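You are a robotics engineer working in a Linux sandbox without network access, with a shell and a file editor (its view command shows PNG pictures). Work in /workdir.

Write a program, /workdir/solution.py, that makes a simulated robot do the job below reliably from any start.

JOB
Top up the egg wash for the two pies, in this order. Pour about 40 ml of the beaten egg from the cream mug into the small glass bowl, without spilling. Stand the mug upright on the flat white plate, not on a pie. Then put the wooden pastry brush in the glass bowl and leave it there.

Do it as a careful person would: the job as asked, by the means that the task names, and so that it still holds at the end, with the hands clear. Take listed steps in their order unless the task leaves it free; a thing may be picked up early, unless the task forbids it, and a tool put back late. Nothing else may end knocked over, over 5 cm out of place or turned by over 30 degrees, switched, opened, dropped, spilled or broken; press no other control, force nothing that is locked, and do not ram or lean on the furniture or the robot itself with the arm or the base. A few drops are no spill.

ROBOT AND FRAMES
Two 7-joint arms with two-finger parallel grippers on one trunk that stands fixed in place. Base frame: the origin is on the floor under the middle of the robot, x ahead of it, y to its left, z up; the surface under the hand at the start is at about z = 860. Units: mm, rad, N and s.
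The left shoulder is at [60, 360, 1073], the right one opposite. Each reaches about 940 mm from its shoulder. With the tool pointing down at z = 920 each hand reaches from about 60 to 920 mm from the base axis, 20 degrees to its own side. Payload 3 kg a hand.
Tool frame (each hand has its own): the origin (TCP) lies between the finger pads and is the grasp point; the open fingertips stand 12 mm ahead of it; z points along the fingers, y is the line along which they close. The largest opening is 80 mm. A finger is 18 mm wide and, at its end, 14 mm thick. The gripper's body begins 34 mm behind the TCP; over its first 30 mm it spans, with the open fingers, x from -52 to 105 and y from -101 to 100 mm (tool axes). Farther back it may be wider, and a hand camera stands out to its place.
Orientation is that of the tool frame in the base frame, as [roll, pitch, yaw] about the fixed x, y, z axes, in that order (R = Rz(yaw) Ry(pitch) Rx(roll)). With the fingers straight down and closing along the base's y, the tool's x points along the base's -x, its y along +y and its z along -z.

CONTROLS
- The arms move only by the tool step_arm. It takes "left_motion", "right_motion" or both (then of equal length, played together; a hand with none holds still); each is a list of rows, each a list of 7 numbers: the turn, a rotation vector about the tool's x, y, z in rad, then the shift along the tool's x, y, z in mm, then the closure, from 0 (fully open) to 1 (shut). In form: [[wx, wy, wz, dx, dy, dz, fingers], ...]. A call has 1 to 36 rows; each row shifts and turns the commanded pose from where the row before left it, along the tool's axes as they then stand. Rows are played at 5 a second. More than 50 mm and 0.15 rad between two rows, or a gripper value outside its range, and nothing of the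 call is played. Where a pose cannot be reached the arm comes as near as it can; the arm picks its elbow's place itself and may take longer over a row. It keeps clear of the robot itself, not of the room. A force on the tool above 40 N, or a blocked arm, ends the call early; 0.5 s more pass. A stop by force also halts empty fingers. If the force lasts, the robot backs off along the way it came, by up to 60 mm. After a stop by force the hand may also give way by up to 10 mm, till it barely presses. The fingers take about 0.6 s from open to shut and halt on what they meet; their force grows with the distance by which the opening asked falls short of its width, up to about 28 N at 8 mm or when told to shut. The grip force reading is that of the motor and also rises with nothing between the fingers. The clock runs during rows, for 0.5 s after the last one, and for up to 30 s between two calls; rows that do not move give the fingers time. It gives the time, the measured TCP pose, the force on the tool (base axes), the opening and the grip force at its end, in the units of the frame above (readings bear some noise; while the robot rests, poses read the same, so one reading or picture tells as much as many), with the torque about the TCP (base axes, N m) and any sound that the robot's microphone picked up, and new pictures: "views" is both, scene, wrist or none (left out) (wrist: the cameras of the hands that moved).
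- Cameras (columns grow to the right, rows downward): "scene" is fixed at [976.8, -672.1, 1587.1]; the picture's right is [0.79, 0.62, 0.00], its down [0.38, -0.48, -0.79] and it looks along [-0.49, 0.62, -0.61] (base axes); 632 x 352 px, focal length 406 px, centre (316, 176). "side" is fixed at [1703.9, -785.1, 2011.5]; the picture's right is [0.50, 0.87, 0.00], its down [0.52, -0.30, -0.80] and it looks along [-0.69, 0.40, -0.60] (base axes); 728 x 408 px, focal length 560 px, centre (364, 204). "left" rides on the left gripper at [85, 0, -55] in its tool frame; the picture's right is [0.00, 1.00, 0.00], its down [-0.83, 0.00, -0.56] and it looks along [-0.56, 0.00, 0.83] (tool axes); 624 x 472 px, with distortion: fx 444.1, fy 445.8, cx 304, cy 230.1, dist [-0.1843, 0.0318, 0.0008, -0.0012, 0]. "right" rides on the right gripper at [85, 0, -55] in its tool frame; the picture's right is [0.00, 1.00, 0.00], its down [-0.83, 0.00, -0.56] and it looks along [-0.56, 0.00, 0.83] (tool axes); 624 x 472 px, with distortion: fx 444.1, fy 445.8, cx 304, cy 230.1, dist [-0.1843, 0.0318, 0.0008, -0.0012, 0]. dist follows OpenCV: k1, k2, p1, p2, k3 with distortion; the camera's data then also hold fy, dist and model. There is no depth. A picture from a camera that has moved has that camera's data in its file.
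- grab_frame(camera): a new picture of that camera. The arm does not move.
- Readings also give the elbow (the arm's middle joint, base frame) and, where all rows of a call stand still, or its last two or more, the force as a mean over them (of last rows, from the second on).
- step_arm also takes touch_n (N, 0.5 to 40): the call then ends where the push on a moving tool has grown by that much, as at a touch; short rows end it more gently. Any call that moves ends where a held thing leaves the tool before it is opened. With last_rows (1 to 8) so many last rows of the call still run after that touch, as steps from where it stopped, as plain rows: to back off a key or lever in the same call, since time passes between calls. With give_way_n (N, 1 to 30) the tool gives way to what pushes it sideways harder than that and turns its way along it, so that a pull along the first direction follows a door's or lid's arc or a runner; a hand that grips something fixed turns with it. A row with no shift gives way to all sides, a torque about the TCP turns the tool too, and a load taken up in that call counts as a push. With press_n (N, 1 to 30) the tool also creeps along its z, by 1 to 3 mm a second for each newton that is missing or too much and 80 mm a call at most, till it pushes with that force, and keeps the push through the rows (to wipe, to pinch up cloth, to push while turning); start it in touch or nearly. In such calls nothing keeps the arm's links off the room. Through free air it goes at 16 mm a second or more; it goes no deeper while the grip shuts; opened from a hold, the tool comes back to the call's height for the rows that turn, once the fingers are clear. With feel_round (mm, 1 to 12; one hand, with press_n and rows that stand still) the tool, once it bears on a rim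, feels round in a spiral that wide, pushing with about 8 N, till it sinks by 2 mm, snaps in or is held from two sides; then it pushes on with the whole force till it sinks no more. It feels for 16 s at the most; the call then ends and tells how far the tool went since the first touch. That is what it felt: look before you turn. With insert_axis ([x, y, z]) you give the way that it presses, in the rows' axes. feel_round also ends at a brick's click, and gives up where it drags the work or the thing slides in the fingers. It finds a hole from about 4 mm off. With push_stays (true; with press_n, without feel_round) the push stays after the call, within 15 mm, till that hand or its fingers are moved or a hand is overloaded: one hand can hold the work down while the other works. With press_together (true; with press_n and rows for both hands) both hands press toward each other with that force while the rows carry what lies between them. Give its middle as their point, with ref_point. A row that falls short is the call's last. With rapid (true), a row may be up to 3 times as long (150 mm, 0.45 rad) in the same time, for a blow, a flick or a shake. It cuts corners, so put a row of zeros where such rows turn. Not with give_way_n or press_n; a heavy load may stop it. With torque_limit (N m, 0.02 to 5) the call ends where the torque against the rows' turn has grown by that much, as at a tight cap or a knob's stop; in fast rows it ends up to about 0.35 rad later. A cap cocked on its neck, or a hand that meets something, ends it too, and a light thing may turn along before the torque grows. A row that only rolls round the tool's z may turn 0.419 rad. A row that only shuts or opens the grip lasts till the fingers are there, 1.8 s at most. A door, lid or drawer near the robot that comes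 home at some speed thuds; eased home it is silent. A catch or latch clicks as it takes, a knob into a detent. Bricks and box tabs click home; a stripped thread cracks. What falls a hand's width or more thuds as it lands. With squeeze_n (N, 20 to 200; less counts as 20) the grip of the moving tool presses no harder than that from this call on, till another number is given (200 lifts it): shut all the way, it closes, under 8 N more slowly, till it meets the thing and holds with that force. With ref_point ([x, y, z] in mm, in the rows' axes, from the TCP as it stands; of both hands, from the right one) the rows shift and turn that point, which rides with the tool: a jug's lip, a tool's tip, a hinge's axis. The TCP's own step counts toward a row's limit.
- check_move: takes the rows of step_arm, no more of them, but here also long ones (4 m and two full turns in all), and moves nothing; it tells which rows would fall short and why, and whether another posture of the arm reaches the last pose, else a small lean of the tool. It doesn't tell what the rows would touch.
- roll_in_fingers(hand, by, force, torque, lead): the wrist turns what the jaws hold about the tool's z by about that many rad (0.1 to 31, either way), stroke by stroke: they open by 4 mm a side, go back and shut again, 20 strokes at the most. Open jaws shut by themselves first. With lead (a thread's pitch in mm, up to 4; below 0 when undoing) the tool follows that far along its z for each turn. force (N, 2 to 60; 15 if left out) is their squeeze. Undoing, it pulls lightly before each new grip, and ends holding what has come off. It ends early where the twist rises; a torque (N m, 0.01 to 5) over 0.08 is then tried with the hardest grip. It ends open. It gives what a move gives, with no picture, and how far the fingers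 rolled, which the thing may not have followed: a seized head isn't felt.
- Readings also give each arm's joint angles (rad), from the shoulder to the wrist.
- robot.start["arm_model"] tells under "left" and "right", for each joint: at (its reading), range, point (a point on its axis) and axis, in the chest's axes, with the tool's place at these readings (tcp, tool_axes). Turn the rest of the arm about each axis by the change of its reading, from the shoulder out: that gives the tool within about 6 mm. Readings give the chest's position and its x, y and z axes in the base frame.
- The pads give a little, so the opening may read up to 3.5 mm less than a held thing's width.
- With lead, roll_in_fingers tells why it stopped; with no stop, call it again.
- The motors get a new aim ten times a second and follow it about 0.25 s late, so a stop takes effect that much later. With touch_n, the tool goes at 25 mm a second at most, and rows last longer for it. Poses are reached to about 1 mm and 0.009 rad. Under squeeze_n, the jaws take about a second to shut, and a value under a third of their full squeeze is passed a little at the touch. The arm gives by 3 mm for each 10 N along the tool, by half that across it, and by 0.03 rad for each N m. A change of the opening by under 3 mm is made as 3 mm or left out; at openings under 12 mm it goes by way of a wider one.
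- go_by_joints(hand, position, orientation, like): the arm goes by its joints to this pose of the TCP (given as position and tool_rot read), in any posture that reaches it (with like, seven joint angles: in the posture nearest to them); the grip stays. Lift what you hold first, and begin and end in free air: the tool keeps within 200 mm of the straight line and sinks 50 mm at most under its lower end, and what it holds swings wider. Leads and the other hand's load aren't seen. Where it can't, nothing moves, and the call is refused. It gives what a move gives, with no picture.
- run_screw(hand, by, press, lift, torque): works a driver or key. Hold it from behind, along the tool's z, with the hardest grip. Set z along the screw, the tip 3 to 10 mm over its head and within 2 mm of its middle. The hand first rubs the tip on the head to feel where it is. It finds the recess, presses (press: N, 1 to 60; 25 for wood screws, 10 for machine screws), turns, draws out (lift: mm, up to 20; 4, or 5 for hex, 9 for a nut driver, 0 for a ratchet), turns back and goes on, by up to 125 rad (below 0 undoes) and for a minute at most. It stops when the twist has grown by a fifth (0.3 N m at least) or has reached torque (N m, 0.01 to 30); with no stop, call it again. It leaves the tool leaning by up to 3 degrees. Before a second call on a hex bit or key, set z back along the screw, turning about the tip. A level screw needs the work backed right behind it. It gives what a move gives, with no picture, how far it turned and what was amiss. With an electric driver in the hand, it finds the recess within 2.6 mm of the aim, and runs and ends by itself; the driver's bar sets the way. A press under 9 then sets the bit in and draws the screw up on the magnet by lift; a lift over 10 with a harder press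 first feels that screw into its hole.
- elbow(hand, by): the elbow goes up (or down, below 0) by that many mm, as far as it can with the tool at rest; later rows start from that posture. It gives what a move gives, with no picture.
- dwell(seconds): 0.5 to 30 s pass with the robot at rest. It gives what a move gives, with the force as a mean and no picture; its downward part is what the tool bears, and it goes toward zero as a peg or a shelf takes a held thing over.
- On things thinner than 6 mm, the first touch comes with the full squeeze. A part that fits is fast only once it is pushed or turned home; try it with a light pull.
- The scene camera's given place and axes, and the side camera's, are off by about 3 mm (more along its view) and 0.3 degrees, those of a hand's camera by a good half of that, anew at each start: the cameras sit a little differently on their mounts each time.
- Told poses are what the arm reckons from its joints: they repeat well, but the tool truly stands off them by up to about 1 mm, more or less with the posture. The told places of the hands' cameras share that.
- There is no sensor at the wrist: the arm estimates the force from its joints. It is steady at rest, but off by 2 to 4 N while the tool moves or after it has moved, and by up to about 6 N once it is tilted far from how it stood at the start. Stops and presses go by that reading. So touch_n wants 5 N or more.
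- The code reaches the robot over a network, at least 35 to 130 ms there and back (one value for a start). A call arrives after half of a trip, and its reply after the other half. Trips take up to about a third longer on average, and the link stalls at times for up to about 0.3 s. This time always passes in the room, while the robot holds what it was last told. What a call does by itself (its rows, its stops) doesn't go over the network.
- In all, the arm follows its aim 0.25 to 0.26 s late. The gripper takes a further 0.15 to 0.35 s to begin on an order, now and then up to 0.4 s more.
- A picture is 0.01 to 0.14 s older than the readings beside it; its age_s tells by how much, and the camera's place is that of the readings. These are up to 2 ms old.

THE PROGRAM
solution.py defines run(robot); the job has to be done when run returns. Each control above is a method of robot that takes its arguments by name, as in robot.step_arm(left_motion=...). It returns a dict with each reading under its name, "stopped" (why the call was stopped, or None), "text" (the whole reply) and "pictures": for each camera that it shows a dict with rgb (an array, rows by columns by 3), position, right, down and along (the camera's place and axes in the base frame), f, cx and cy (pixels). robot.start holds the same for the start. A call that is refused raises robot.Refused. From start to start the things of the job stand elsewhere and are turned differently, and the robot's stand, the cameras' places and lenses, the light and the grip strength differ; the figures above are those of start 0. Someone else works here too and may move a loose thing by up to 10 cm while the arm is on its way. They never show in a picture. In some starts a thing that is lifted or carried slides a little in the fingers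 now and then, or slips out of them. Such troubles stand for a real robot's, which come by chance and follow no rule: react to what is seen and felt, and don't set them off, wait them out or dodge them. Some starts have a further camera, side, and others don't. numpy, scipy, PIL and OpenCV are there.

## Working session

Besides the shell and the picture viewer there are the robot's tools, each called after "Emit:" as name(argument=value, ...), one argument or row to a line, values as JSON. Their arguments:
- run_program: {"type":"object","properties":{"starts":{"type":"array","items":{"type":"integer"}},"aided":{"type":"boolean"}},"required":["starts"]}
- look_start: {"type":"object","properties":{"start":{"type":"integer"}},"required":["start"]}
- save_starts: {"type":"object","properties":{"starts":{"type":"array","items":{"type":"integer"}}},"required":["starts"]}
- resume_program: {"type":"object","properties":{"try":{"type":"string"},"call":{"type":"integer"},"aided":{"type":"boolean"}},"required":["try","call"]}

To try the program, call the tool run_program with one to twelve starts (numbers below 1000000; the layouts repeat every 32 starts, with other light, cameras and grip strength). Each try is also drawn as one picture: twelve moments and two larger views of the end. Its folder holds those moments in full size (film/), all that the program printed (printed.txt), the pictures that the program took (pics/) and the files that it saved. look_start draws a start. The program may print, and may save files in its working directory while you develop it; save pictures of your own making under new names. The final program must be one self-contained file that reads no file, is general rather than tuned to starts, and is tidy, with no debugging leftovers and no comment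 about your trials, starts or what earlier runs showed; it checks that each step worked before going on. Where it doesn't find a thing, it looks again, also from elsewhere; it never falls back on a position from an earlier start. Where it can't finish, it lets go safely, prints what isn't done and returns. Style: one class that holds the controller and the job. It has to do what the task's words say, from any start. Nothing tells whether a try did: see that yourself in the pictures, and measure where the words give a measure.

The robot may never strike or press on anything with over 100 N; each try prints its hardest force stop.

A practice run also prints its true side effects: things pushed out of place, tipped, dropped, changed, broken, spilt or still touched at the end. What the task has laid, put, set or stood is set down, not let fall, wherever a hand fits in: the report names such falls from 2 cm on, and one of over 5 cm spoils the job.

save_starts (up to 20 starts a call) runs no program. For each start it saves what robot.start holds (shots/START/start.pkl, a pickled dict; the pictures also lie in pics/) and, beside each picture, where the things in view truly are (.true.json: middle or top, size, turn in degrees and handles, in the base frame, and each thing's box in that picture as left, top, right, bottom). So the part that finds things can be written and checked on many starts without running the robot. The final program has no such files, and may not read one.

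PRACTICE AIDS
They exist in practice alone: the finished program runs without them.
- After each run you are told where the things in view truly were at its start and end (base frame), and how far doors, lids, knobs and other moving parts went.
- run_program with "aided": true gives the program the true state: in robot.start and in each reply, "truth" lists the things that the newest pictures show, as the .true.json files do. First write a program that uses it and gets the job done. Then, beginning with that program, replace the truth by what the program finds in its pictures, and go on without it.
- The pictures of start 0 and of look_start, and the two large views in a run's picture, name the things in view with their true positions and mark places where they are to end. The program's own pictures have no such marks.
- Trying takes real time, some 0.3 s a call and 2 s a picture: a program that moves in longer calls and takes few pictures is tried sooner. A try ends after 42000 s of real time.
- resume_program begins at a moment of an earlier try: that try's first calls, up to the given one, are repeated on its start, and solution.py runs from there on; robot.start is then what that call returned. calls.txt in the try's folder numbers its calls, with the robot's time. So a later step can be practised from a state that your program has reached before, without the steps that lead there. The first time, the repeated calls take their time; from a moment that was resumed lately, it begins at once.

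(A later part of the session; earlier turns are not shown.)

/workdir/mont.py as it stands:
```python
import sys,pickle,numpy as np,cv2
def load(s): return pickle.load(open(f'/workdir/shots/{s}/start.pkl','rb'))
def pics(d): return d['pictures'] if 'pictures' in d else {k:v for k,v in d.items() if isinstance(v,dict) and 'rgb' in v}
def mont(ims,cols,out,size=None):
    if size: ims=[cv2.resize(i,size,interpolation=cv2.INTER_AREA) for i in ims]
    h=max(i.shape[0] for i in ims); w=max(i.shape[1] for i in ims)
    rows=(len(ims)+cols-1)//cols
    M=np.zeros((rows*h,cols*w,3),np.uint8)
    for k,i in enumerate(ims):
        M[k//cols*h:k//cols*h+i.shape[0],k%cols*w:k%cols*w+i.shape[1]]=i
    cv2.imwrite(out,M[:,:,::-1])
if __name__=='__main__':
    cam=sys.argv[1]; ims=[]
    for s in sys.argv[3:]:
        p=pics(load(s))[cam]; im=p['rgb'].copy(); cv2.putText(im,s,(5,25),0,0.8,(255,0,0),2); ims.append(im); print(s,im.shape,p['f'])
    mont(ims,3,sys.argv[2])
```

View /workdir/v/a.png

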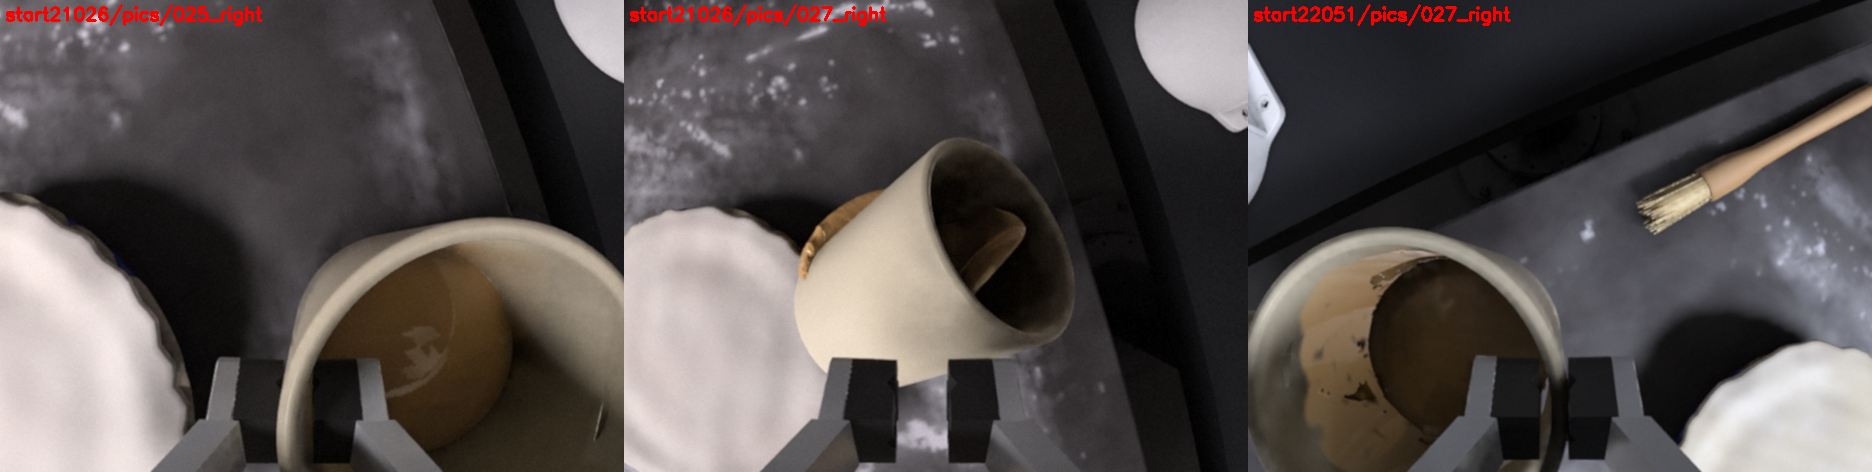

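```bash
cd /workdir && ls && cmp solution.py solution_v4.py && wc -l solution.py && python chk.py 033
```

```text
__pycache__
base.py
cal.py
cal2.py
cal3.py
cal4.py
cam.py
chk.py
dbg.py
dbg2.py
dbg3.py
depth.py
dev.py
e1.py
e2.py
e3.py
e4.py
e5.py
e6.py
e7.py
e8.py
ev.py
final.sh
k1.py
kin.py
lg.py
m1.py
mk.sh
mont.py
pics
runs
shots
show.py
solution.py
solution_v3.py
solution_v4.py
spill.py
src
src_v1
src_v2
start0
t1.py
t10.py
t11.pkl
t11.py
t12.py
t13.py
t14.pkl
t14.py
t15.py
t16.pkl
t16.py
t17.py
t18.py
t19.py
t2.py
t20.py
t3.py
t4.py
t5.py
t6.py
t7.py
t8.py
t9.py
tab.py
th.py
trk.py
tv.py
v
939 solution.py
start20000 before 91.3 after None left the mug None []
start21026 before 85.4 after None left the mug None []
start22051 before 80.1 after 43.4 left the mug 36.7 ['Poured 37 ml.\n']
start23077 before 97.1 after 55.9 left the mug 41.3 ['Poured 42 ml.\n']
start24102 before 109.4 after 71.4 left the mug 38.1 ['Poured 38 ml.\n']
start25127 before 96.5 after 58.8 left the mug 37.6 ['Poured 35 ml.\n']
start26154 before 96.6 after 59.2 left the mug 37.4 ['Poured 39 ml.\n']
start27179 before 95.5 after 62.5 left the mug 33.0 ['Poured 37 ml.\n']
start28206 before 99.5 after 61.0 left the mug 38.5 ['Poured 39 ml.\n']
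start29231 before 101.6 after 62.0 left the mug 39.6 ['Poured 36 ml.\n']
start30259 before 108.0 after 70.3 left the mug 37.7 ['Poured 41 ml.\n']
start31285 before 81.6 after 35.9 left the mug 45.7 ['Poured 41 ml.\n']
```

```bash
cd /workdir && cat src/c_job.py
```

```text
FINDERS = {"mug": find_mug, "bowl": find_pool, "plate": find_plate, "brush": find_brush}


class EggWash:
    """The controller and the job. The right hand works the mug, the left hand the brush."""

    def __init__(self, robot):
        self.robot = robot
        self.readings = robot.start
        self.closure = {"left": 0.0, "right": 0.0}
        self.gains = {}  # colour balance of each hand's camera
        self.setback = {}  # how far a camera sits behind its told place, once that is measured
        self.seen = {}  # where each thing was last seen
        self.held = None  # "mug", "brush" or nothing
        self.rest = None  # where the held thing was taken from
        self.side = 1  # the side of the mug that is pinched
        self.poor_side = None  # a side by which the arm couldn't reach the bowl
        self.first_gap = None  # the fingers' opening when they took the mug
        self.sag = 0.0  # how far the mug has slid down in the fingers
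        self.droop = 0.0  # how far it has swung back about the pinch
        self.fill = None  # the volume in the mug when it was taken
        self.first_level = None  # the egg's level in the bowl before pouring

    # Arms

    def pose(self, hand):
        return (np.array(self.readings[hand + "_position"], float),
                Rotation.from_euler("xyz", self.readings[hand + "_tool_rot"]).as_matrix())

    def gap(self, hand):
        return self.readings[hand + "_finger_gap"]

    def rows(self, hand, poses):
        steps = zip([self.pose(hand), *poses], poses)
        rows = [[*turn_between(a, b), *(a.T @ (q - p)), self.closure[hand]] for (p, a), (q, b) in steps]
        return {hand + "_motion": np.array(rows).tolist()}

    def reaches(self, hand, poses):
        try:
            return hand + " hand would fall short" not in self.robot.check_move(**self.rows(hand, poses))
        except self.robot.Refused:
            return False

    def follow(self, hand, poses, **options):
        """Play closely spaced poses. Only a move that feels its way (touch_n) may end early."""
        for first in range(0, len(poses), 36):
            part = poses[first:first + 36]
            self.readings = self.robot.step_arm(**self.rows(hand, part), **options)
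            if self.held and self.closure[hand] == 1.0 and self.gap(hand) < 2.5:
                lost, self.held = self.held, None
                raise RuntimeError(f"the {lost} slipped out of the fingers")
            if self.readings["stopped"]:
                if "touch_n" in options:
                    return
                raise RuntimeError(f"the {hand} arm was stopped: {self.readings['stopped']}")
            (p, a), (q, b) = self.pose(hand), part[-1]
            if np.linalg.norm(q - p) > 12 or np.linalg.norm(turn_between(a, b)) > 0.05:
                raise RuntimeError(f"the {hand} arm fell short of {q.round()}")

    def move(self, hand, pose, step=35.0, **options):
        self.follow(hand, between(self.pose(hand), pose, step, 0.1), **options)

    def lower(self, hand, pose):
        """Feel the way down to a pose. A touch counts once a second try gets no further."""
        for _ in range(4):
            before = self.pose(hand)[0][2]
            self.move(hand, pose, 5.0, touch_n=6)
            after = self.pose(hand)[0][2]
            if after < pose[0][2] + 1.5 or before - after < 1.5:
                break
        return after - pose[0][2]

    def rise(self, hand, z):
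        position, axes = self.pose(hand)
        if position[2] < z - 5:
            self.move(hand, (at_height(position, z), axes), 15.0)

    def set_fingers(self, hand, closure):
        self.closure[hand] = closure
        self.readings = self.robot.step_arm(**{hand + "_motion": [[0, 0, 0, 0, 0, 0, closure]] * 3})

    def wait(self, seconds):
        self.readings = self.robot.dwell(seconds=seconds)

    def get_clear(self, hand):
        """Lift the empty hand over everything. The right wrist turns back the way it came."""
        if hand == "right" and self.stance()[3] > 300 * DEG:
            self.carry(standing(SHOULDER[hand] + [480, 130, 0], 1130, 330 * DEG),
                       standing(SHOULDER[hand] + [400, 100, 0], 1150, 200 * DEG), step=35.0, swing=0.1)
        self.rise(hand, COUNTER + 190)
        self.closure[hand] = 0.0

    def park(self, hand):
        if np.linalg.norm(self.pose(hand)[0] - PARK[hand]) > 20:
            self.get_clear(hand)
            self.move(hand, (PARK[hand], TOOL_DOWN))

    # Looking

    def picture(self, hand):
        picture = self.robot.grab_frame(camera=hand)["pictures"][hand]
        if hand not in self.gains:
            self.gains[hand] = colour_gains(picture["rgb"])
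        return make_view(picture, self.gains[hand], self.setback.get(hand, 0.0))

    def look(self, hand):
        """A view from the hand's camera, with its fingers and its load masked."""
        view = self.picture(hand)
        if self.held == "mug":
            self.measure_droop(view)
        position, axes = self.pose(hand)
        shapes = [[[x, sign * (self.gap(hand) / 2 + y), z] for x in (-12, 12) for y, z in outline]
                  for outline in FINGER_OUTLINES for sign in (-1, 1)]
        if self.held == "brush":
            shapes.append([[x, y, z] for x in (-20, 82) for y in (-9, 9) for z in (0, 14)])
        for corners in shapes:
            hide(view, position + np.array(corners) @ axes.T)
        if self.held == "mug":
            stance = self.stance()
            rings = np.vstack([polar(Z * z, [MUG_OUTER + 3], 24)[:, 0] for z in (1, -MUG_HEIGHT)])
            hide(view, stance[:3] + rings @ upright(*stance[3:]).T)
        return view

    def search(self, hand, name):
        """Look over the counter with an empty hand, first where the thing was last seen."""
        views = SEARCH_VIEWS[name]
        if name in self.seen:
            views = [(self.seen[name], 420, lean, 0.0) for lean in (0.05, 0.4)] + views
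        self.get_clear(hand)
        for target, *aim in views:
            pose = camera_pose(at_height(target, COUNTER), *aim)
            if self.reaches(hand, [pose]):
                self.move(hand, pose)
                found = FINDERS[name](self.look(hand))
                if found is not None:
                    self.seen[name] = found
                    return found
        raise RuntimeError(f"the {name} is nowhere in sight")

    def home_in(self, hand, name, go_to, tolerance):
        """Go to a thing and look again, until it lies where it is expected. Returns the last view."""
        for _ in range(5):
            for offset in NEARBY if self.held else NEARBY[:1]:
                aim = np.append(self.seen[name][:2] + offset, self.seen[name][2:])
                go_to(aim)
                view = self.look(hand)
                found = FINDERS[name](view)
                if found is not None:
                    self.seen[name] = found
                    if apart(found, aim) < tolerance:
                        return view
                    break
            else:
                if self.held:
                    raise RuntimeError(f"the {name} is gone from its place")
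                self.search(hand, name)
        raise RuntimeError(f"the {name} can't be pinned down from close by")

    # The mug in the right hand

    def tool_for(self, stance):
        axes = upright(*stance[3:])
        pinch = [0, self.side * MUG_WALL, self.sag - MUG_GRIP_DEPTH]
        return stance[:3] + axes @ pinch, axes @ upright(np.pi, MUG_LEAN - self.droop) @ TOOL_DOWN

    def stance(self):
        """The stance of a mug that is held in the right hand as it is now."""
        position, tool = self.pose("right")
        pinch, grip = self.tool_for(np.zeros(5))
        axes = tool @ grip.T
        heading = wrap(bearing(axes[:, 1]) - np.pi / 2, 270 * DEG)
        return np.append(position - axes @ pinch, [heading, np.arctan2(-axes[2, 0], axes[2, 2])])

    def way(self, stances, step, swing):
        """Tool poses along the way through these stances."""
        poses = []
        for start, end in zip([self.stance(), *stances], stances):
            change = end - start
            count = int(np.ceil(max(np.linalg.norm(change[:3]) / step, np.linalg.norm(change[3:]) / swing, 1)))
            poses += [self.tool_for(start + change * k / count) for k in range(1, count + 1)]
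        return poses

    def can_carry(self, *stances):
        return self.reaches("right", self.way(stances, 150.0, 0.5))

    def carry(self, *stances, step=20.0, swing=0.08):
        self.follow("right", self.way(stances, step, swing))

    def choose_pinch(self, rim, handle):
        """Set the side to pinch and return the hand's heading, with the handle off the hand and the lip."""
        options = []
        for side in (1, -1):
            for offset in np.arange(55, 166, 11) * DEG:
                heading = wrap(handle + side * offset, 220 * DEG)
                if abs(heading - 220 * DEG) <= 70 * DEG:
                    strain = abs(offset - 100 * DEG) + 0.4 * abs(heading - 225 * DEG)
                    options.append((side == self.poor_side, strain, side, heading))
        for *_, side, heading in sorted(options):
            self.side = side
            if self.can_carry(*[standing(rim, z, heading) for z in (CARRY_Z, rim[2], CARRY_Z)]):
                return heading
        raise RuntimeError("the mug is out of reach")

    def take_mug(self):
        self.search("right", "mug")
        view = self.home_in("right", "mug", lambda rim: self.move("right", camera_pose(rim, 190, 0, 0.3)), 8.0)
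        rim = self.seen["mug"]
        if "right" not in self.setback:
            setback = find_setback(view, rim)
            if setback is None:
                raise RuntimeError("the mug's rim can't be made out")
            self.setback["right"] = setback
            view = self.look("right")
            note("setback", setback)
        handle, self.fill = find_handle(view, rim), find_mug_fill(view, rim)
        if handle is None or self.fill is None:
            raise RuntimeError("the mug's handle or filling can't be made out")
        heading = self.choose_pinch(rim, handle)
        self.closure["right"] = MUG_AJAR
        self.carry(standing(rim, CARRY_Z, heading), step=30.0, swing=0.1)
        rim = find_mug(self.look("right"))
        if rim is None or apart(rim, self.seen["mug"]) > 10:
            raise RuntimeError("the mug is no longer under the hand")
        self.rest = standing(rim, rim[2], heading)
        self.carry(standing(rim, rim[2] + 38, heading))
        if self.lower("right", self.tool_for(self.rest)) > 4:
            raise RuntimeError("the fingers met something over the mug's wall")
        self.set_fingers("right", 1.0)
        inside = typical(self.picture("right"), "warm", rim, np.arange(10, 36, 5))
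        note("inside", round(inside, 3), self.gap("right"))
        if not (3 < self.gap("right") < 10 and inside > 0.08):
            raise RuntimeError("the fingers didn't close on the mug's wall")
        self.held, self.first_gap = "mug", self.gap("right")
        self.carry(standing(rim, CARRY_Z, heading), step=10.0)
        self.check_grip()

    def measure_sag(self, view):
        """See how far the mug has slid down, so that further moves allow for it."""
        stance = self.stance()
        axes = upright(*stance[3:])
        rim = refit_rim(view, stance[:3], axes, self.pose("right")[0])
        slide = 0.0 if rim is None else (stance[:3] - rim) @ axes[:, 2]
        note("rim", None if rim is None else axes.T @ (rim - stance[:3]), self.sag, self.droop / DEG)
        if abs(slide) > 3:
            self.sag = np.clip(self.sag + slide, 0, 35)

    def measure_droop(self, view):
        """See how far the mug has swung back, so that further moves allow for it."""
        axes = upright(*self.stance()[3:]) @ turn(Y * self.droop)
        droop = find_droop(view, self.pose("right")[0], axes, self.side, MUG_GRIP_DEPTH - self.sag)
        if droop is not None and abs(droop - self.droop) > 4 * DEG:
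            self.droop = droop
            note("droop", droop / DEG)

    def grip_is_good(self):
        """The fingers close further once only their tips hold the wall."""
        closing = self.first_gap - self.gap("right")
        return self.sag <= MOST_SAG and self.droop <= MOST_DROOP and closing <= MOST_CLOSING

    def check_grip(self):
        view = self.picture("right")
        self.measure_sag(view)
        self.measure_droop(view)
        if not self.grip_is_good():
            raise RuntimeError("the mug has slid too far in the fingers")

    def set_mug_down(self, rest):
        """Lower the mug till it stands, let go and lift the hand off."""
        self.carry(standing(rest, rest[2] + 45, rest[3]))
        margin = 10 + self.sag
        if self.lower("right", self.tool_for(standing(rest, rest[2] - margin, rest[3]))) > margin + 40:
            raise RuntimeError("something is in the way under the mug")
        self.set_fingers("right", MUG_AJAR)
        self.held, self.sag, self.droop, self.seen["mug"] = None, 0.0, 0.0, rest[:3]
        self.carry(standing(rest, rest[2] + 45, rest[3]), step=10.0)

    # Step 1: pour

    def poured(self, level):
        return egg_in_bowl(level) - egg_in_bowl(self.first_level)

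    def pouring_heading(self, pool):
        tilts = (LOOKING_TILT, 50 * DEG, 95 * DEG - self.droop)
        for heading in np.array([360, 345, 375, 330, 390, 315, 300]) * DEG:
            if self.can_carry(*[pouring(pool, heading, tilt) for tilt in tilts]):
                return heading
        self.poor_side = self.side
        raise RuntimeError("the bowl is out of reach")

    def look_into_bowl(self, pool):
        self.carry(pouring(pool, self.pouring_heading(pool), LOOKING_TILT))
        self.wait(1.0)

    def pour(self):
        self.park("right")
        self.search("left", "bowl")
        self.park("left")
        self.search("right", "plate")
        self.take_mug()
        tilt = brim_tilt(self.fill) - 4 * DEG
        for _ in range(6):
            self.home_in("right", "bowl", self.look_into_bowl, 6.0)
            pool = self.seen["bowl"]
            if self.first_level is None:
                self.first_level = pool[2]
            note("pool", pool, self.poured(pool[2]), self.fill)
            amount = self.poured(pool[2])
            if amount > POUR_ML - 5:
                print(f"Poured {amount:.0f} ml{', which is too much' if amount > POUR_ML + 10 else ''}.")
                return
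            self.check_grip()
            tilt = self.trickle(pool, self.stance()[3], tilt) - 4 * DEG
        raise RuntimeError("too little egg has reached the bowl")

    def trickle(self, pool, heading, tilt):
        """Tip the hand on from this tilt in small steps, watching the egg rise. Returns the last tilt."""
        def arc(start, end):
            return [pouring(pool, heading, t) for t in np.linspace(start, end, 7)[1:]]

        self.carry(*arc(LOOKING_TILT, tilt - self.droop))
        self.wait(1.0)
        surface = refit_pool(self.look("right"), pool, "place")
        note("base", surface, tilt / DEG)
        if surface is not None and apart(surface, pool) < 10:
            before = amount = self.poured(pool[2])
            while (amount + min(RUN_ON_ML, amount - before) < POUR_ML
                   and tilt - self.droop < 88 * DEG and self.grip_is_good()):
                tilt += np.clip((POUR_ML - amount) / 20, 0.4, 1.0) * DEG
                self.carry(pouring(pool, heading, tilt - self.droop))
                surface = refit_pool(self.look("right"), surface, "level")
                if surface is None:
                    break
                amount = self.poured(surface[2] - RIPPLE)
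                note("  t %.1f tilt %.1f real %.1f amount %.1f" % (self.readings["time"], tilt / DEG, self.stance()[4] / DEG, amount))
        self.carry(*arc(tilt - self.droop, LOOKING_TILT), swing=0.14)
        return tilt

    # Step 2: the mug onto the plate

    def spot_on(self, plate):
        """The stance on the plate's flat middle, as near the centre as the arm reaches."""
        outward = wrap(bearing(plate - SHOULDER["right"]), 360 * DEG)
        for short in range(0, 41, 8):
            for swing in np.array([10, 0, 20, -10, -25]) * DEG:
                rest = standing(plate - short * ahead(outward), COUNTER + PLATE_FLOOR + MUG_HEIGHT,
                                outward + self.side * swing)
                if self.can_carry(standing(rest, CARRY_Z, rest[3]), rest):
                    return rest
        raise RuntimeError("the plate is out of reach")

    def hover_over_plate(self, plate):
        rest = self.spot_on(plate)
        self.carry(standing(rest, CARRY_Z, rest[3]))

    def straighten_mug(self):
        stance = self.stance()
        stance[2] = max(stance[2], CARRY_Z + 10)
        self.carry(stance, standing(stance, CARRY_Z, stance[3]))

    def stand_mug(self):
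        if not self.held:
            if apart(self.search("right", "plate"), self.search("right", "mug")) < 50:
                return
            self.take_mug()
        self.straighten_mug()
        self.home_in("right", "plate", self.hover_over_plate, 8.0)
        self.measure_sag(self.picture("right"))
        rest = self.spot_on(self.seen["plate"])
        self.set_mug_down(rest)
        self.carry(standing(rest[:3] - 20 * ahead(rest[3]), CARRY_Z + 20, rest[3]))
        view = self.look("right")
        rim, plate = find_mug(view, COUNTER + PLATE_FLOOR), find_plate(view)
        note("end", rim, plate, rest)
        if rim is None or plate is None or apart(rim, plate) > 50:
            raise RuntimeError("the mug isn't seen standing on the plate")

    # Step 3: the brush into the bowl

    def hover_over_brush(self, brush):
        self.closure["left"] = BRUSH_AJAR
        self.move("left", brush_pose(brush[:3] + 110 * Z - 20 * ahead(brush[3]), brush[3]))

    def take_brush(self):
        self.search("left", "brush")
        self.home_in("left", "brush", self.hover_over_brush, 6.0)
        brush = self.seen["brush"]
        self.rest = brush_pose(brush[:3], brush[3])
        self.move("left", brush_pose(brush[:3] + 30 * Z, brush[3]))
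        if self.lower("left", self.rest) > 6:
            raise RuntimeError("the hand met something over the brush")
        self.set_fingers("left", 1.0)
        note("brush gap", self.gap("left"), self.pose("left")[0], self.readings["left_ft_force"])
        if not 6 < self.gap("left") < 18:
            raise RuntimeError("the fingers didn't close on the brush's handle")
        self.held = "brush"
        self.rise("left", COUNTER + 90)

    def hover_over_bowl(self, pool):
        self.move("left", brush_pose(tip_in(pool) + 90 * Z + 60 * ahead(BRUSH_HEADING), BRUSH_HEADING, BRUSH_DIP), 25.0)

    def brush_is_in_bowl(self):
        """Views from above and from the side have to show the handle at the same bearing."""
        bearings = []
        for lean in (0.0, 0.5):
            self.move("left", camera_pose(self.seen["bowl"], 300, lean, -0.2))
            bearings.append(find_leaning_brush(self.look("left"), self.seen["bowl"]))
        note("leaning", bearings)
        return None not in bearings and abs(wrap(bearings[0] - bearings[1])) < 15 * DEG

    def place_brush(self):
        self.park("right")
        if "brush" in self.seen and self.brush_is_in_bowl():
            return
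        self.search("left", "bowl")
        self.take_brush()
        self.home_in("left", "bowl", self.hover_over_bowl, 10.0)
        note("bowl", self.seen["bowl"])
        tip = tip_in(self.seen["bowl"])
        self.move("left", brush_pose(tip + 65 * Z - 20 * ahead(BRUSH_HEADING), BRUSH_HEADING, BRUSH_DIP), 20.0)
        short = self.lower("left", brush_pose(tip, BRUSH_HEADING, BRUSH_DIP))
        note("short", short, self.readings["left_ft_force"])
        if short > 15:
            raise RuntimeError("the brush met something over the bowl")
        self.set_fingers("left", BRUSH_AJAR)
        self.held = None
        self.get_clear("left")
        if not self.brush_is_in_bowl():
            raise RuntimeError("the brush isn't seen lying in the bowl")

    # The job

    def let_go(self):
        """Put what is held back where it came from, and free the hands."""
        if self.held == "mug":
            if apart(self.stance(), self.rest) > 30:
                self.straighten_mug()
                self.carry(standing(self.rest, CARRY_Z, self.rest[3]))
            self.set_mug_down(self.rest)
        elif self.held == "brush":
            self.rise("left", COUNTER + 160)
            self.move("left", (self.rest[0] + 90 * Z, self.rest[1]), 25.0)
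            self.lower("left", self.rest)
        self.held, self.sag, self.droop = None, 0.0, 0.0
        for hand, ajar in (("right", MUG_AJAR), ("left", BRUSH_AJAR)):
            if self.closure[hand] == 1.0:
                self.set_fingers(hand, ajar)
            self.rise(hand, COUNTER + 140)

    def attempt(self, name, action, tries):
        """Repeat an action until it works. After a failure the hands let go first."""
        for _ in range(tries):
            try:
                action()
                return True
            except (RuntimeError, ValueError, self.robot.Refused) as trouble:
                print(f"Trouble with {name}: {trouble}.")
                if action != self.let_go:
                    self.attempt("letting go", self.let_go, 3)
                    if self.held:
                        break
        return False

    def withdraw(self):
        self.park("right")
        self.park("left")

    def run(self):
        steps = [("pouring 40 ml of egg into the bowl", self.pour),
                 ("standing the mug on the plate", self.stand_mug),
                 ("putting the brush in the bowl", self.place_brush)]
        while steps and self.attempt(*steps[0], 8):
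            steps.pop(0)
        if not self.held:
            self.attempt("withdrawing the hands", self.withdraw, 2)
        print("Not done: " + "; ".join(name for name, _ in steps) + "." if steps else "All done.")


def run(robot):
    EggWash(robot).run()
```

View /workdir/v/a.png

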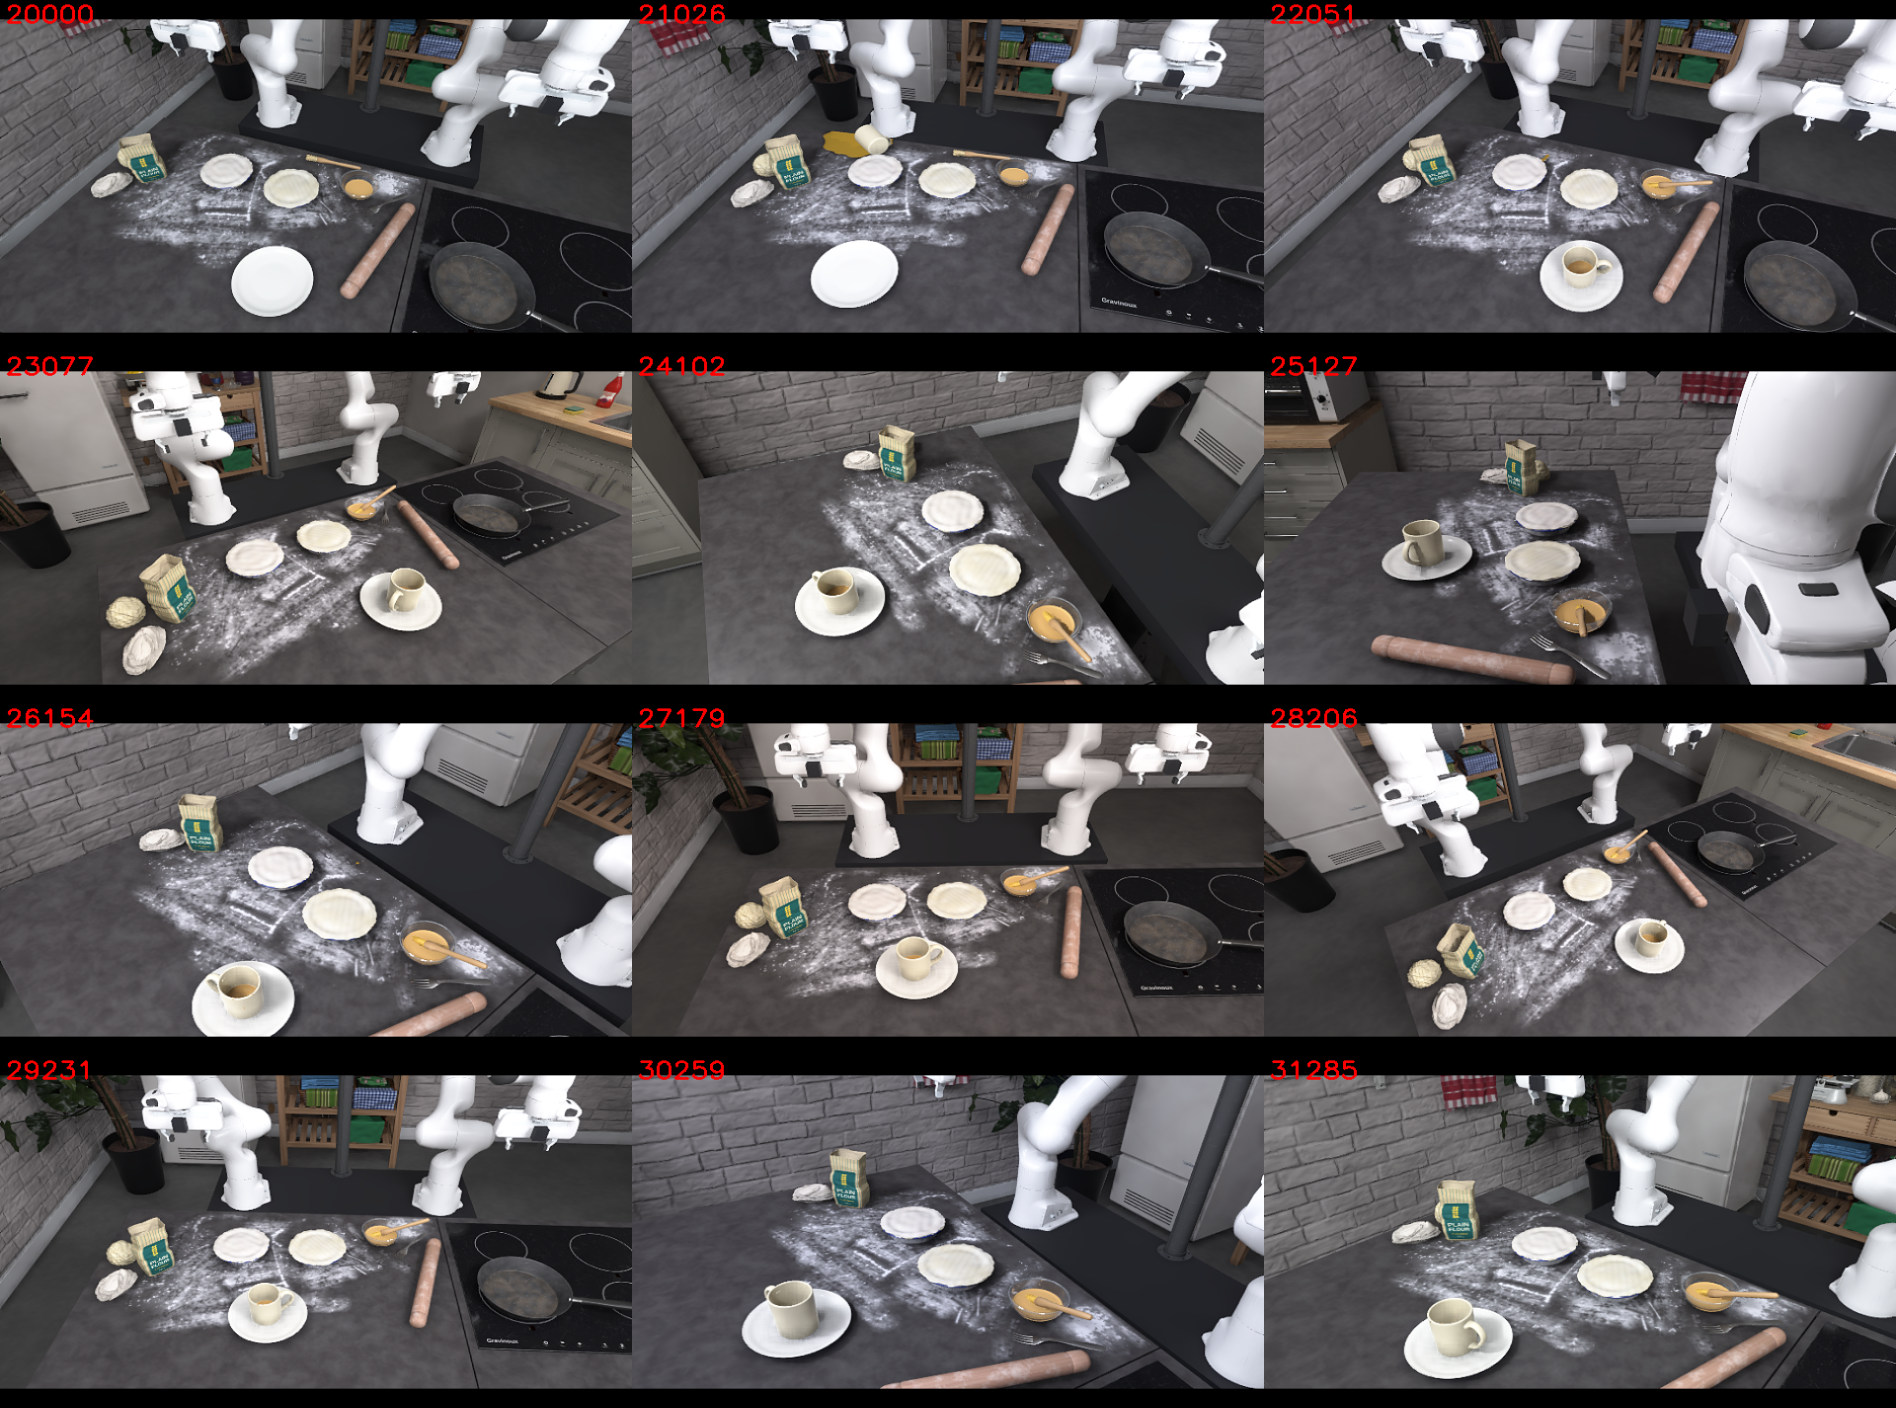

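```bash
cd /workdir && cat src/a_geometry.py && cat chk.py t13.py mk.sh dbg.py && ls runs
```

```text
"""Top up the egg wash: pour 40 ml from the mug into the glass bowl, stand the mug on the plate
and leave the pastry brush in the bowl. Units: mm, rad, ml, N; positions in the base frame."""

import cv2
import numpy as np
from scipy.ndimage import gaussian_filter1d
from scipy.optimize import least_squares
from scipy.spatial.transform import Rotation

X, Y, Z = np.eye(3)
DEG = np.pi / 180
COUNTER = 860.0
POUR_ML = 40.0
RUN_ON_ML = 4.0  # still reaches the bowl while the mug tips back
RIPPLE = 1.2  # the surface looks this much higher while egg is falling into it

# Shapes of the things. Profiles give the inner radius by the height over the counter.
MUG_HEIGHT, MUG_OUTER, MUG_WALL, MUG_FOOT = 95.0, 40.0, 38.3, 38.0
MUG_PROFILE = ([6.4, 16.0, 30.0, 95.0], [33.4, 33.8, 34.5, 36.4])
BOWL_HEIGHT, BOWL_RADIUS = 55.0, 57.0
BOWL_PROFILE = ([10.0, 21.0, 31.0, 37.0, 55.0], [34.5, 42.6, 48.5, 51.0, 55.0])
PLATE_HEIGHT, PLATE_RADIUS, PLATE_FLOOR = 20.0, 100.0, 6.5
BRUSH_LENGTH, BRUSH_AXIS = 188.0, 8.0

# The robot.
SHOULDER = {"left": np.array([60.0, 360.0, 1073.0]), "right": np.array([60.0, -360.0, 1073.0])}
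TOOL_DOWN = np.diag([-1.0, 1.0, -1.0])
CAMERA_AT = np.array([85.0, 0.0, -55.0])
CAMERA_PITCH = 34.2 * DEG
PARK = {"left": np.array([350.0, 480.0, 1200.0]), "right": np.array([380.0, -420.0, 1220.0])}
FINGER_OUTLINES = ([(-1, 13), (16, 13), (-1, -12), (18, -12)], [(-1, -8), (18, -8), (0, -34), (48, -34)])

# Where to look for each thing: (target, distance, lean, heading) of the camera, and offsets round a lost thing.
NEAR_RIGHT = [((380, -230), 500, 0.05, 0.0), ((330, -330), 420, 0.1, 0.5), ((400, -60), 420, 0.1, 0.5),
              ((520, -250), 480, 0.25, -0.2)]
FAR_RIGHT = [((800, -80), 560, 0.45, 0.3), ((780, -280), 480, 0.5, 0.1), ((800, 80), 480, 0.6, 0.5)]
NEAR_LEFT = [((400, 110), 480, 0.05, 0.0), ((380, -20), 400, 0.15, -0.6), ((500, 130), 400, 0.15, -0.3),
             ((340, 200), 400, 0.05, -0.3)]
SEARCH_VIEWS = {"mug": NEAR_RIGHT + FAR_RIGHT, "plate": FAR_RIGHT + NEAR_RIGHT, "bowl": NEAR_LEFT, "brush": NEAR_LEFT}
NEARBY = np.array([(0, 0), (-90, 0), (-40, -80), (-40, 80), (60, 0)], float)

# Grips. The mug is wider than the jaws, so they pinch its wall, leaning so that the camera looks straight down.
MUG_LEAN, MUG_GRIP_DEPTH, MUG_AJAR = 35 * DEG, 16.5, 0.62
MOST_SAG, MOST_DROOP, MOST_CLOSING = 12.0, 17 * DEG, 0.9  # beyond these the mug is put down and taken anew
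CARRY_Z = COUNTER + BOWL_HEIGHT + 25 + MUG_HEIGHT
LOOKING_TILT = 15 * DEG
# The lip's height over the bowl's rim by the tilt, with room for a mug that hangs askew in the pinch.
LIP_HEIGHTS = (np.array([35, 45, 55, 65, 70, 75, 80, 88]) * DEG, [118, 95, 65, 43, 35, 29, 27, 31])
BRUSH_GRIP, BRUSH_AJAR = np.array([-115.0, 0.0, 6.0]), 0.5
BRUSH_HEADING, BRUSH_DIP = -90 * DEG, 30 * DEG


def turn(vector):
    return Rotation.from_rotvec(vector).as_matrix()


def turn_between(a, b):
    """The rotation vector, in the axes of a, that takes orientation a to b."""
    return Rotation.from_matrix(a.T @ b).as_rotvec()


def upright(heading, tilt=0.0):
    """Axes with x toward the heading and z up, then tipped forward by tilt."""
    return turn(Z * heading) @ turn(Y * tilt)


def ahead(heading):
    return np.stack([np.cos(heading), np.sin(heading), np.zeros_like(heading)], -1)


def bearing(vector):
    return float(np.arctan2(vector[1], vector[0]))


def wrap(angle, middle=0.0):
    return (angle - middle + np.pi) % (2 * np.pi) - np.pi + middle


def at_height(point, z):
    return np.array([point[0], point[1], z], float)


def apart(a, b):
    return float(np.hypot(a[0] - b[0], a[1] - b[1]))


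def radius_at(profile, z):
    return np.interp(z - COUNTER, *profile)


def egg_in_bowl(level):
    """Volume in the bowl, counted from a level of 21 mm over the counter."""
    rise = level - COUNTER - 21.0
    return 4.42 * rise + 0.145 * rise * abs(rise)


def egg_in_mug(level, tilt=0.0):
    """Volume under a surface that meets the front wall at this level, with the mug tipped by tilt."""
    z = np.linspace(COUNTER + MUG_PROFILE[0][0], level, 200)
    r = radius_at(MUG_PROFILE, z)
    dry = np.clip((r[-1] - (level - z) / max(np.tan(tilt), 1e-6)) / r, -1, 1)
    return float(np.mean(r * r * (np.arccos(dry) - dry * np.sqrt(1 - dry * dry))) * (z[-1] - z[0]) / 1000)


def brim_tilt(volume):
    """The tilt at which this volume reaches the mug's lip."""
    tilts = np.arange(88, 9, -1) * DEG
    return float(np.interp(volume, [egg_in_mug(COUNTER + MUG_HEIGHT, t) for t in tilts], tilts))


def between(start, end, step, swing):
    """Evenly spaced poses along the straight way from one pose to another."""
    (p, a), (q, b) = start, end
    rotation = turn_between(a, b)
    count = int(max(1, np.ceil(np.linalg.norm(q - p) / step), np.ceil(np.linalg.norm(rotation) / swing)))
    return [(p + (q - p) * k / count, a @ turn(rotation * k / count)) for k in range(1, count + 1)]


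def camera_pose(target, distance, lean=0.0, heading=0.0):
    """The tool pose whose camera looks at the target, leaning from straight down toward the heading."""
    axes = upright(heading, CAMERA_PITCH - lean) @ TOOL_DOWN
    return np.asarray(target, float) + upright(heading, -lean) @ Z * distance - axes @ CAMERA_AT, axes


def standing(place, z, heading):
    """A stance of the mug is [x, y, z of the rim's middle, heading, tilt]; this one is upright."""
    return np.array([place[0], place[1], z, heading, 0.0])


def pouring(pool, heading, tilt):
    """The stance with the lip over the bowl's middle."""
    lip = at_height(pool - 5 * ahead(heading), COUNTER + BOWL_HEIGHT + np.interp(tilt, *LIP_HEIGHTS))
    return np.append(lip - upright(heading, tilt) @ X * MUG_WALL, [heading, tilt])


def tip_in(pool):
    """Where the brush's tip lies when its handle rests on the bowl's rim."""
    return at_height(pool + 31 * ahead(BRUSH_HEADING), COUNTER + 14)


def brush_pose(tip, heading, dip=0.0):
    """The tool pose that holds the brush by its handle, with the bristles here and dipping by that much."""
    axes = upright(heading, dip)
    return tip + axes @ BRUSH_GRIP, axes @ TOOL_DOWN
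"""independent check of unaided runs: fill of the mug before and after, end pictures"""
import sys,glob,json,os
exec(open('solution.py').read())
from PIL import Image
from mont import mont
def load(f):
    d=json.load(open(f[:-4]+'.json')); d['rgb']=np.array(Image.open(f).convert('RGB')); return d
ims=[]
for run in sorted(glob.glob('runs/'+sys.argv[1]+'_*'),key=lambda r:int(r.split('start')[1])):
    P=[load(f) for f in sorted(glob.glob(run+'/pics/*_right.png'))[1:]]
    g=colour_gains(P[0]['rgb']); sb=None; before=after=None
    for p in P[:8]:
        v=make_view(p,g,0); r=find_mug(v) if v['eye'][2]<1170 and v['axes'][2,2]<-0.99 else None
        if r is not None and apart(r,v['eye'])<10:
            sb=find_setback(v,r); v=make_view(p,g,sb); before=find_mug_fill(v,r); break
    if sb is not None:
        v=make_view(P[-1],g,sb); v['eye']=v['eye']-Z*PLATE_FLOOR; r=find_mug(v)
        if r is not None: after=find_mug_fill(v,r)
    said=[l for l in open(run+'/printed.txt') if 'Poured' in l]
    print(run[9:],'before',before and round(before,1),'after',after and round(after,1),'left the mug',before and after and round(before-after,1),said)
    im=np.array(Image.open(sorted(glob.glob(run+'/film/*.png'))[-1]).convert('RGB')); cv2.putText(im,run[14:],(5,25),0,0.9,(255,0,0),2); ims.append(im)
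mont(ims,3,'v/a.png',(632,352))
from dev import *
for key in sys.argv[1:]:
    D=getlog(key); print(key); last=None
    for l in picsof(D):
        t=tr(l,'mug'); b=tr(l,'glass bowl')
        if t and l['rd']['right_finger_gap']<10:
            j=jobat(D,l); out=[]
            for side in (1,-1):
                j.side=side; s=j.stance(); A=upright(*s[3:]); out.append((np.linalg.norm(s[:3]-A[:,2]*47.5-np.array(t['centre'])),side,s,A))
            _,side,s,A=min(out,key=lambda o:o[0])
            if 'trickle' in l['tag'] and l['n']%12>1 and last==l['tag']: continue
            last=l['tag']
            print(l['n'],l['rd']['time'],l['tag'][-22:],side,'cmd %.0f true'%(s[4]/DEG),t['tilt'],'off',np.round(A.T@(np.array(t['centre'])-s[:3]+A[:,2]*47.5)),'gap',l['rd']['right_finger_gap'],l['rd']['right_grasp_force'],b and b['centre'][:2])
#!/bin/bash
cd /workdir
(cat src/a_geometry.py; echo; echo; cat src/b_vision.py; echo; echo; cat src/c_job.py; for f in "$@"; do cat $f; done) > solution.py
python -m py_compile solution.py && python -m pyflakes solution.py 2>/dev/null
true


import pickle, sys, traceback
np.set_printoptions(precision=1, suppress=True, linewidth=200)
NOTES = open('notes.txt', 'w')
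def note(*a): print(SPY[0].n, *a, file=NOTES, flush=True)
SPY = []
class Spy:
    def __init__(s, robot):
        s.r = robot; s.start = robot.start; s.Refused = robot.Refused; s.log = []; s.n = 0; s.last = robot.start
    def __getattr__(s, name):
        f = getattr(s.r, name)
        def call(**k):
            r = f(**k); s.n += 1
            fr = sys._getframe(1); chain = []
            while fr and fr.f_code.co_name != 'run':
                chain.append(fr.f_code.co_name); fr = fr.f_back
            if 'left_position' in r: s.last = r
            s.log.append(dict(n=s.n, name=name, tag='/'.join(c for c in chain[::-1] if c not in ('follow', 'picture', '<lambda>', 'attempt')), args=k,
                              pics=r.get('pictures'), truth=r.get('truth'), text=r.get('text'),
                              rd={a: b for a, b in s.last.items() if a not in ('pictures', 'arm_model', 'truth', 'text')}))
            return r
        return call
def run(robot):
    spy = Spy(robot); job = EggWash(spy); SPY.append(spy)
    try:
        job.run()
    except Exception:
        traceback.print_exc(file=sys.stdout)
    finally:
        pickle.dump(dict(log=spy.log, gains=job.gains, setback=job.setback, truth0=robot.start.get('truth')), open('log.pkl', 'wb'))
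003_start2
004_start2
005_start2
006_start2
007_start0
007_start1
007_start10
007_start11
007_start12
007_start3
007_start4
007_start5
007_start6
007_start7
007_start8
007_start9
008_start2
009_start2
010_start2
011_start2
012_start18
013_start2
013_start3
014_start13
014_start14
014_start15
014_start16
014_start17
014_start18
014_start19
014_start20
014_start21
014_start22
015_start16
015_start23
015_start24
015_start25
015_start26
015_start27
015_start28
015_start29
016_start25
017_start25
018_start29
019_start29
020_start23
021_start23
022_start30
022_start31
022_start32
022_start33
022_start36
022_start37
022_start38
022_start39
022_start40
022_start41
022_start42
022_start43
023_start39
024_start38
025_start16
025_start28
025_start37
025_start38
025_start39
025_start44
025_start45
025_start46
026_start16
026_start28
026_start44
026_start45
027_start47
027_start48
027_start49
027_start50
027_start51
027_start52
028_start0
029_start0
030_start52
030_start53
030_start54
030_start55
030_start56
030_start57
030_start58
030_start59
030_start60
030_start61
030_start62
030_start63
031_start1001
031_start10298
031_start11331
031_start12364
031_start2034
031_start3067
031_start4100
031_start5133
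031_start6166
031_start7199
031_start8232
031_start9265
032_start8232
033_start20000
033_start21026
033_start22051
033_start23077
033_start24102
033_start25127
033_start26154
033_start27179
033_start28206
033_start29231
033_start30259
033_start31285
```

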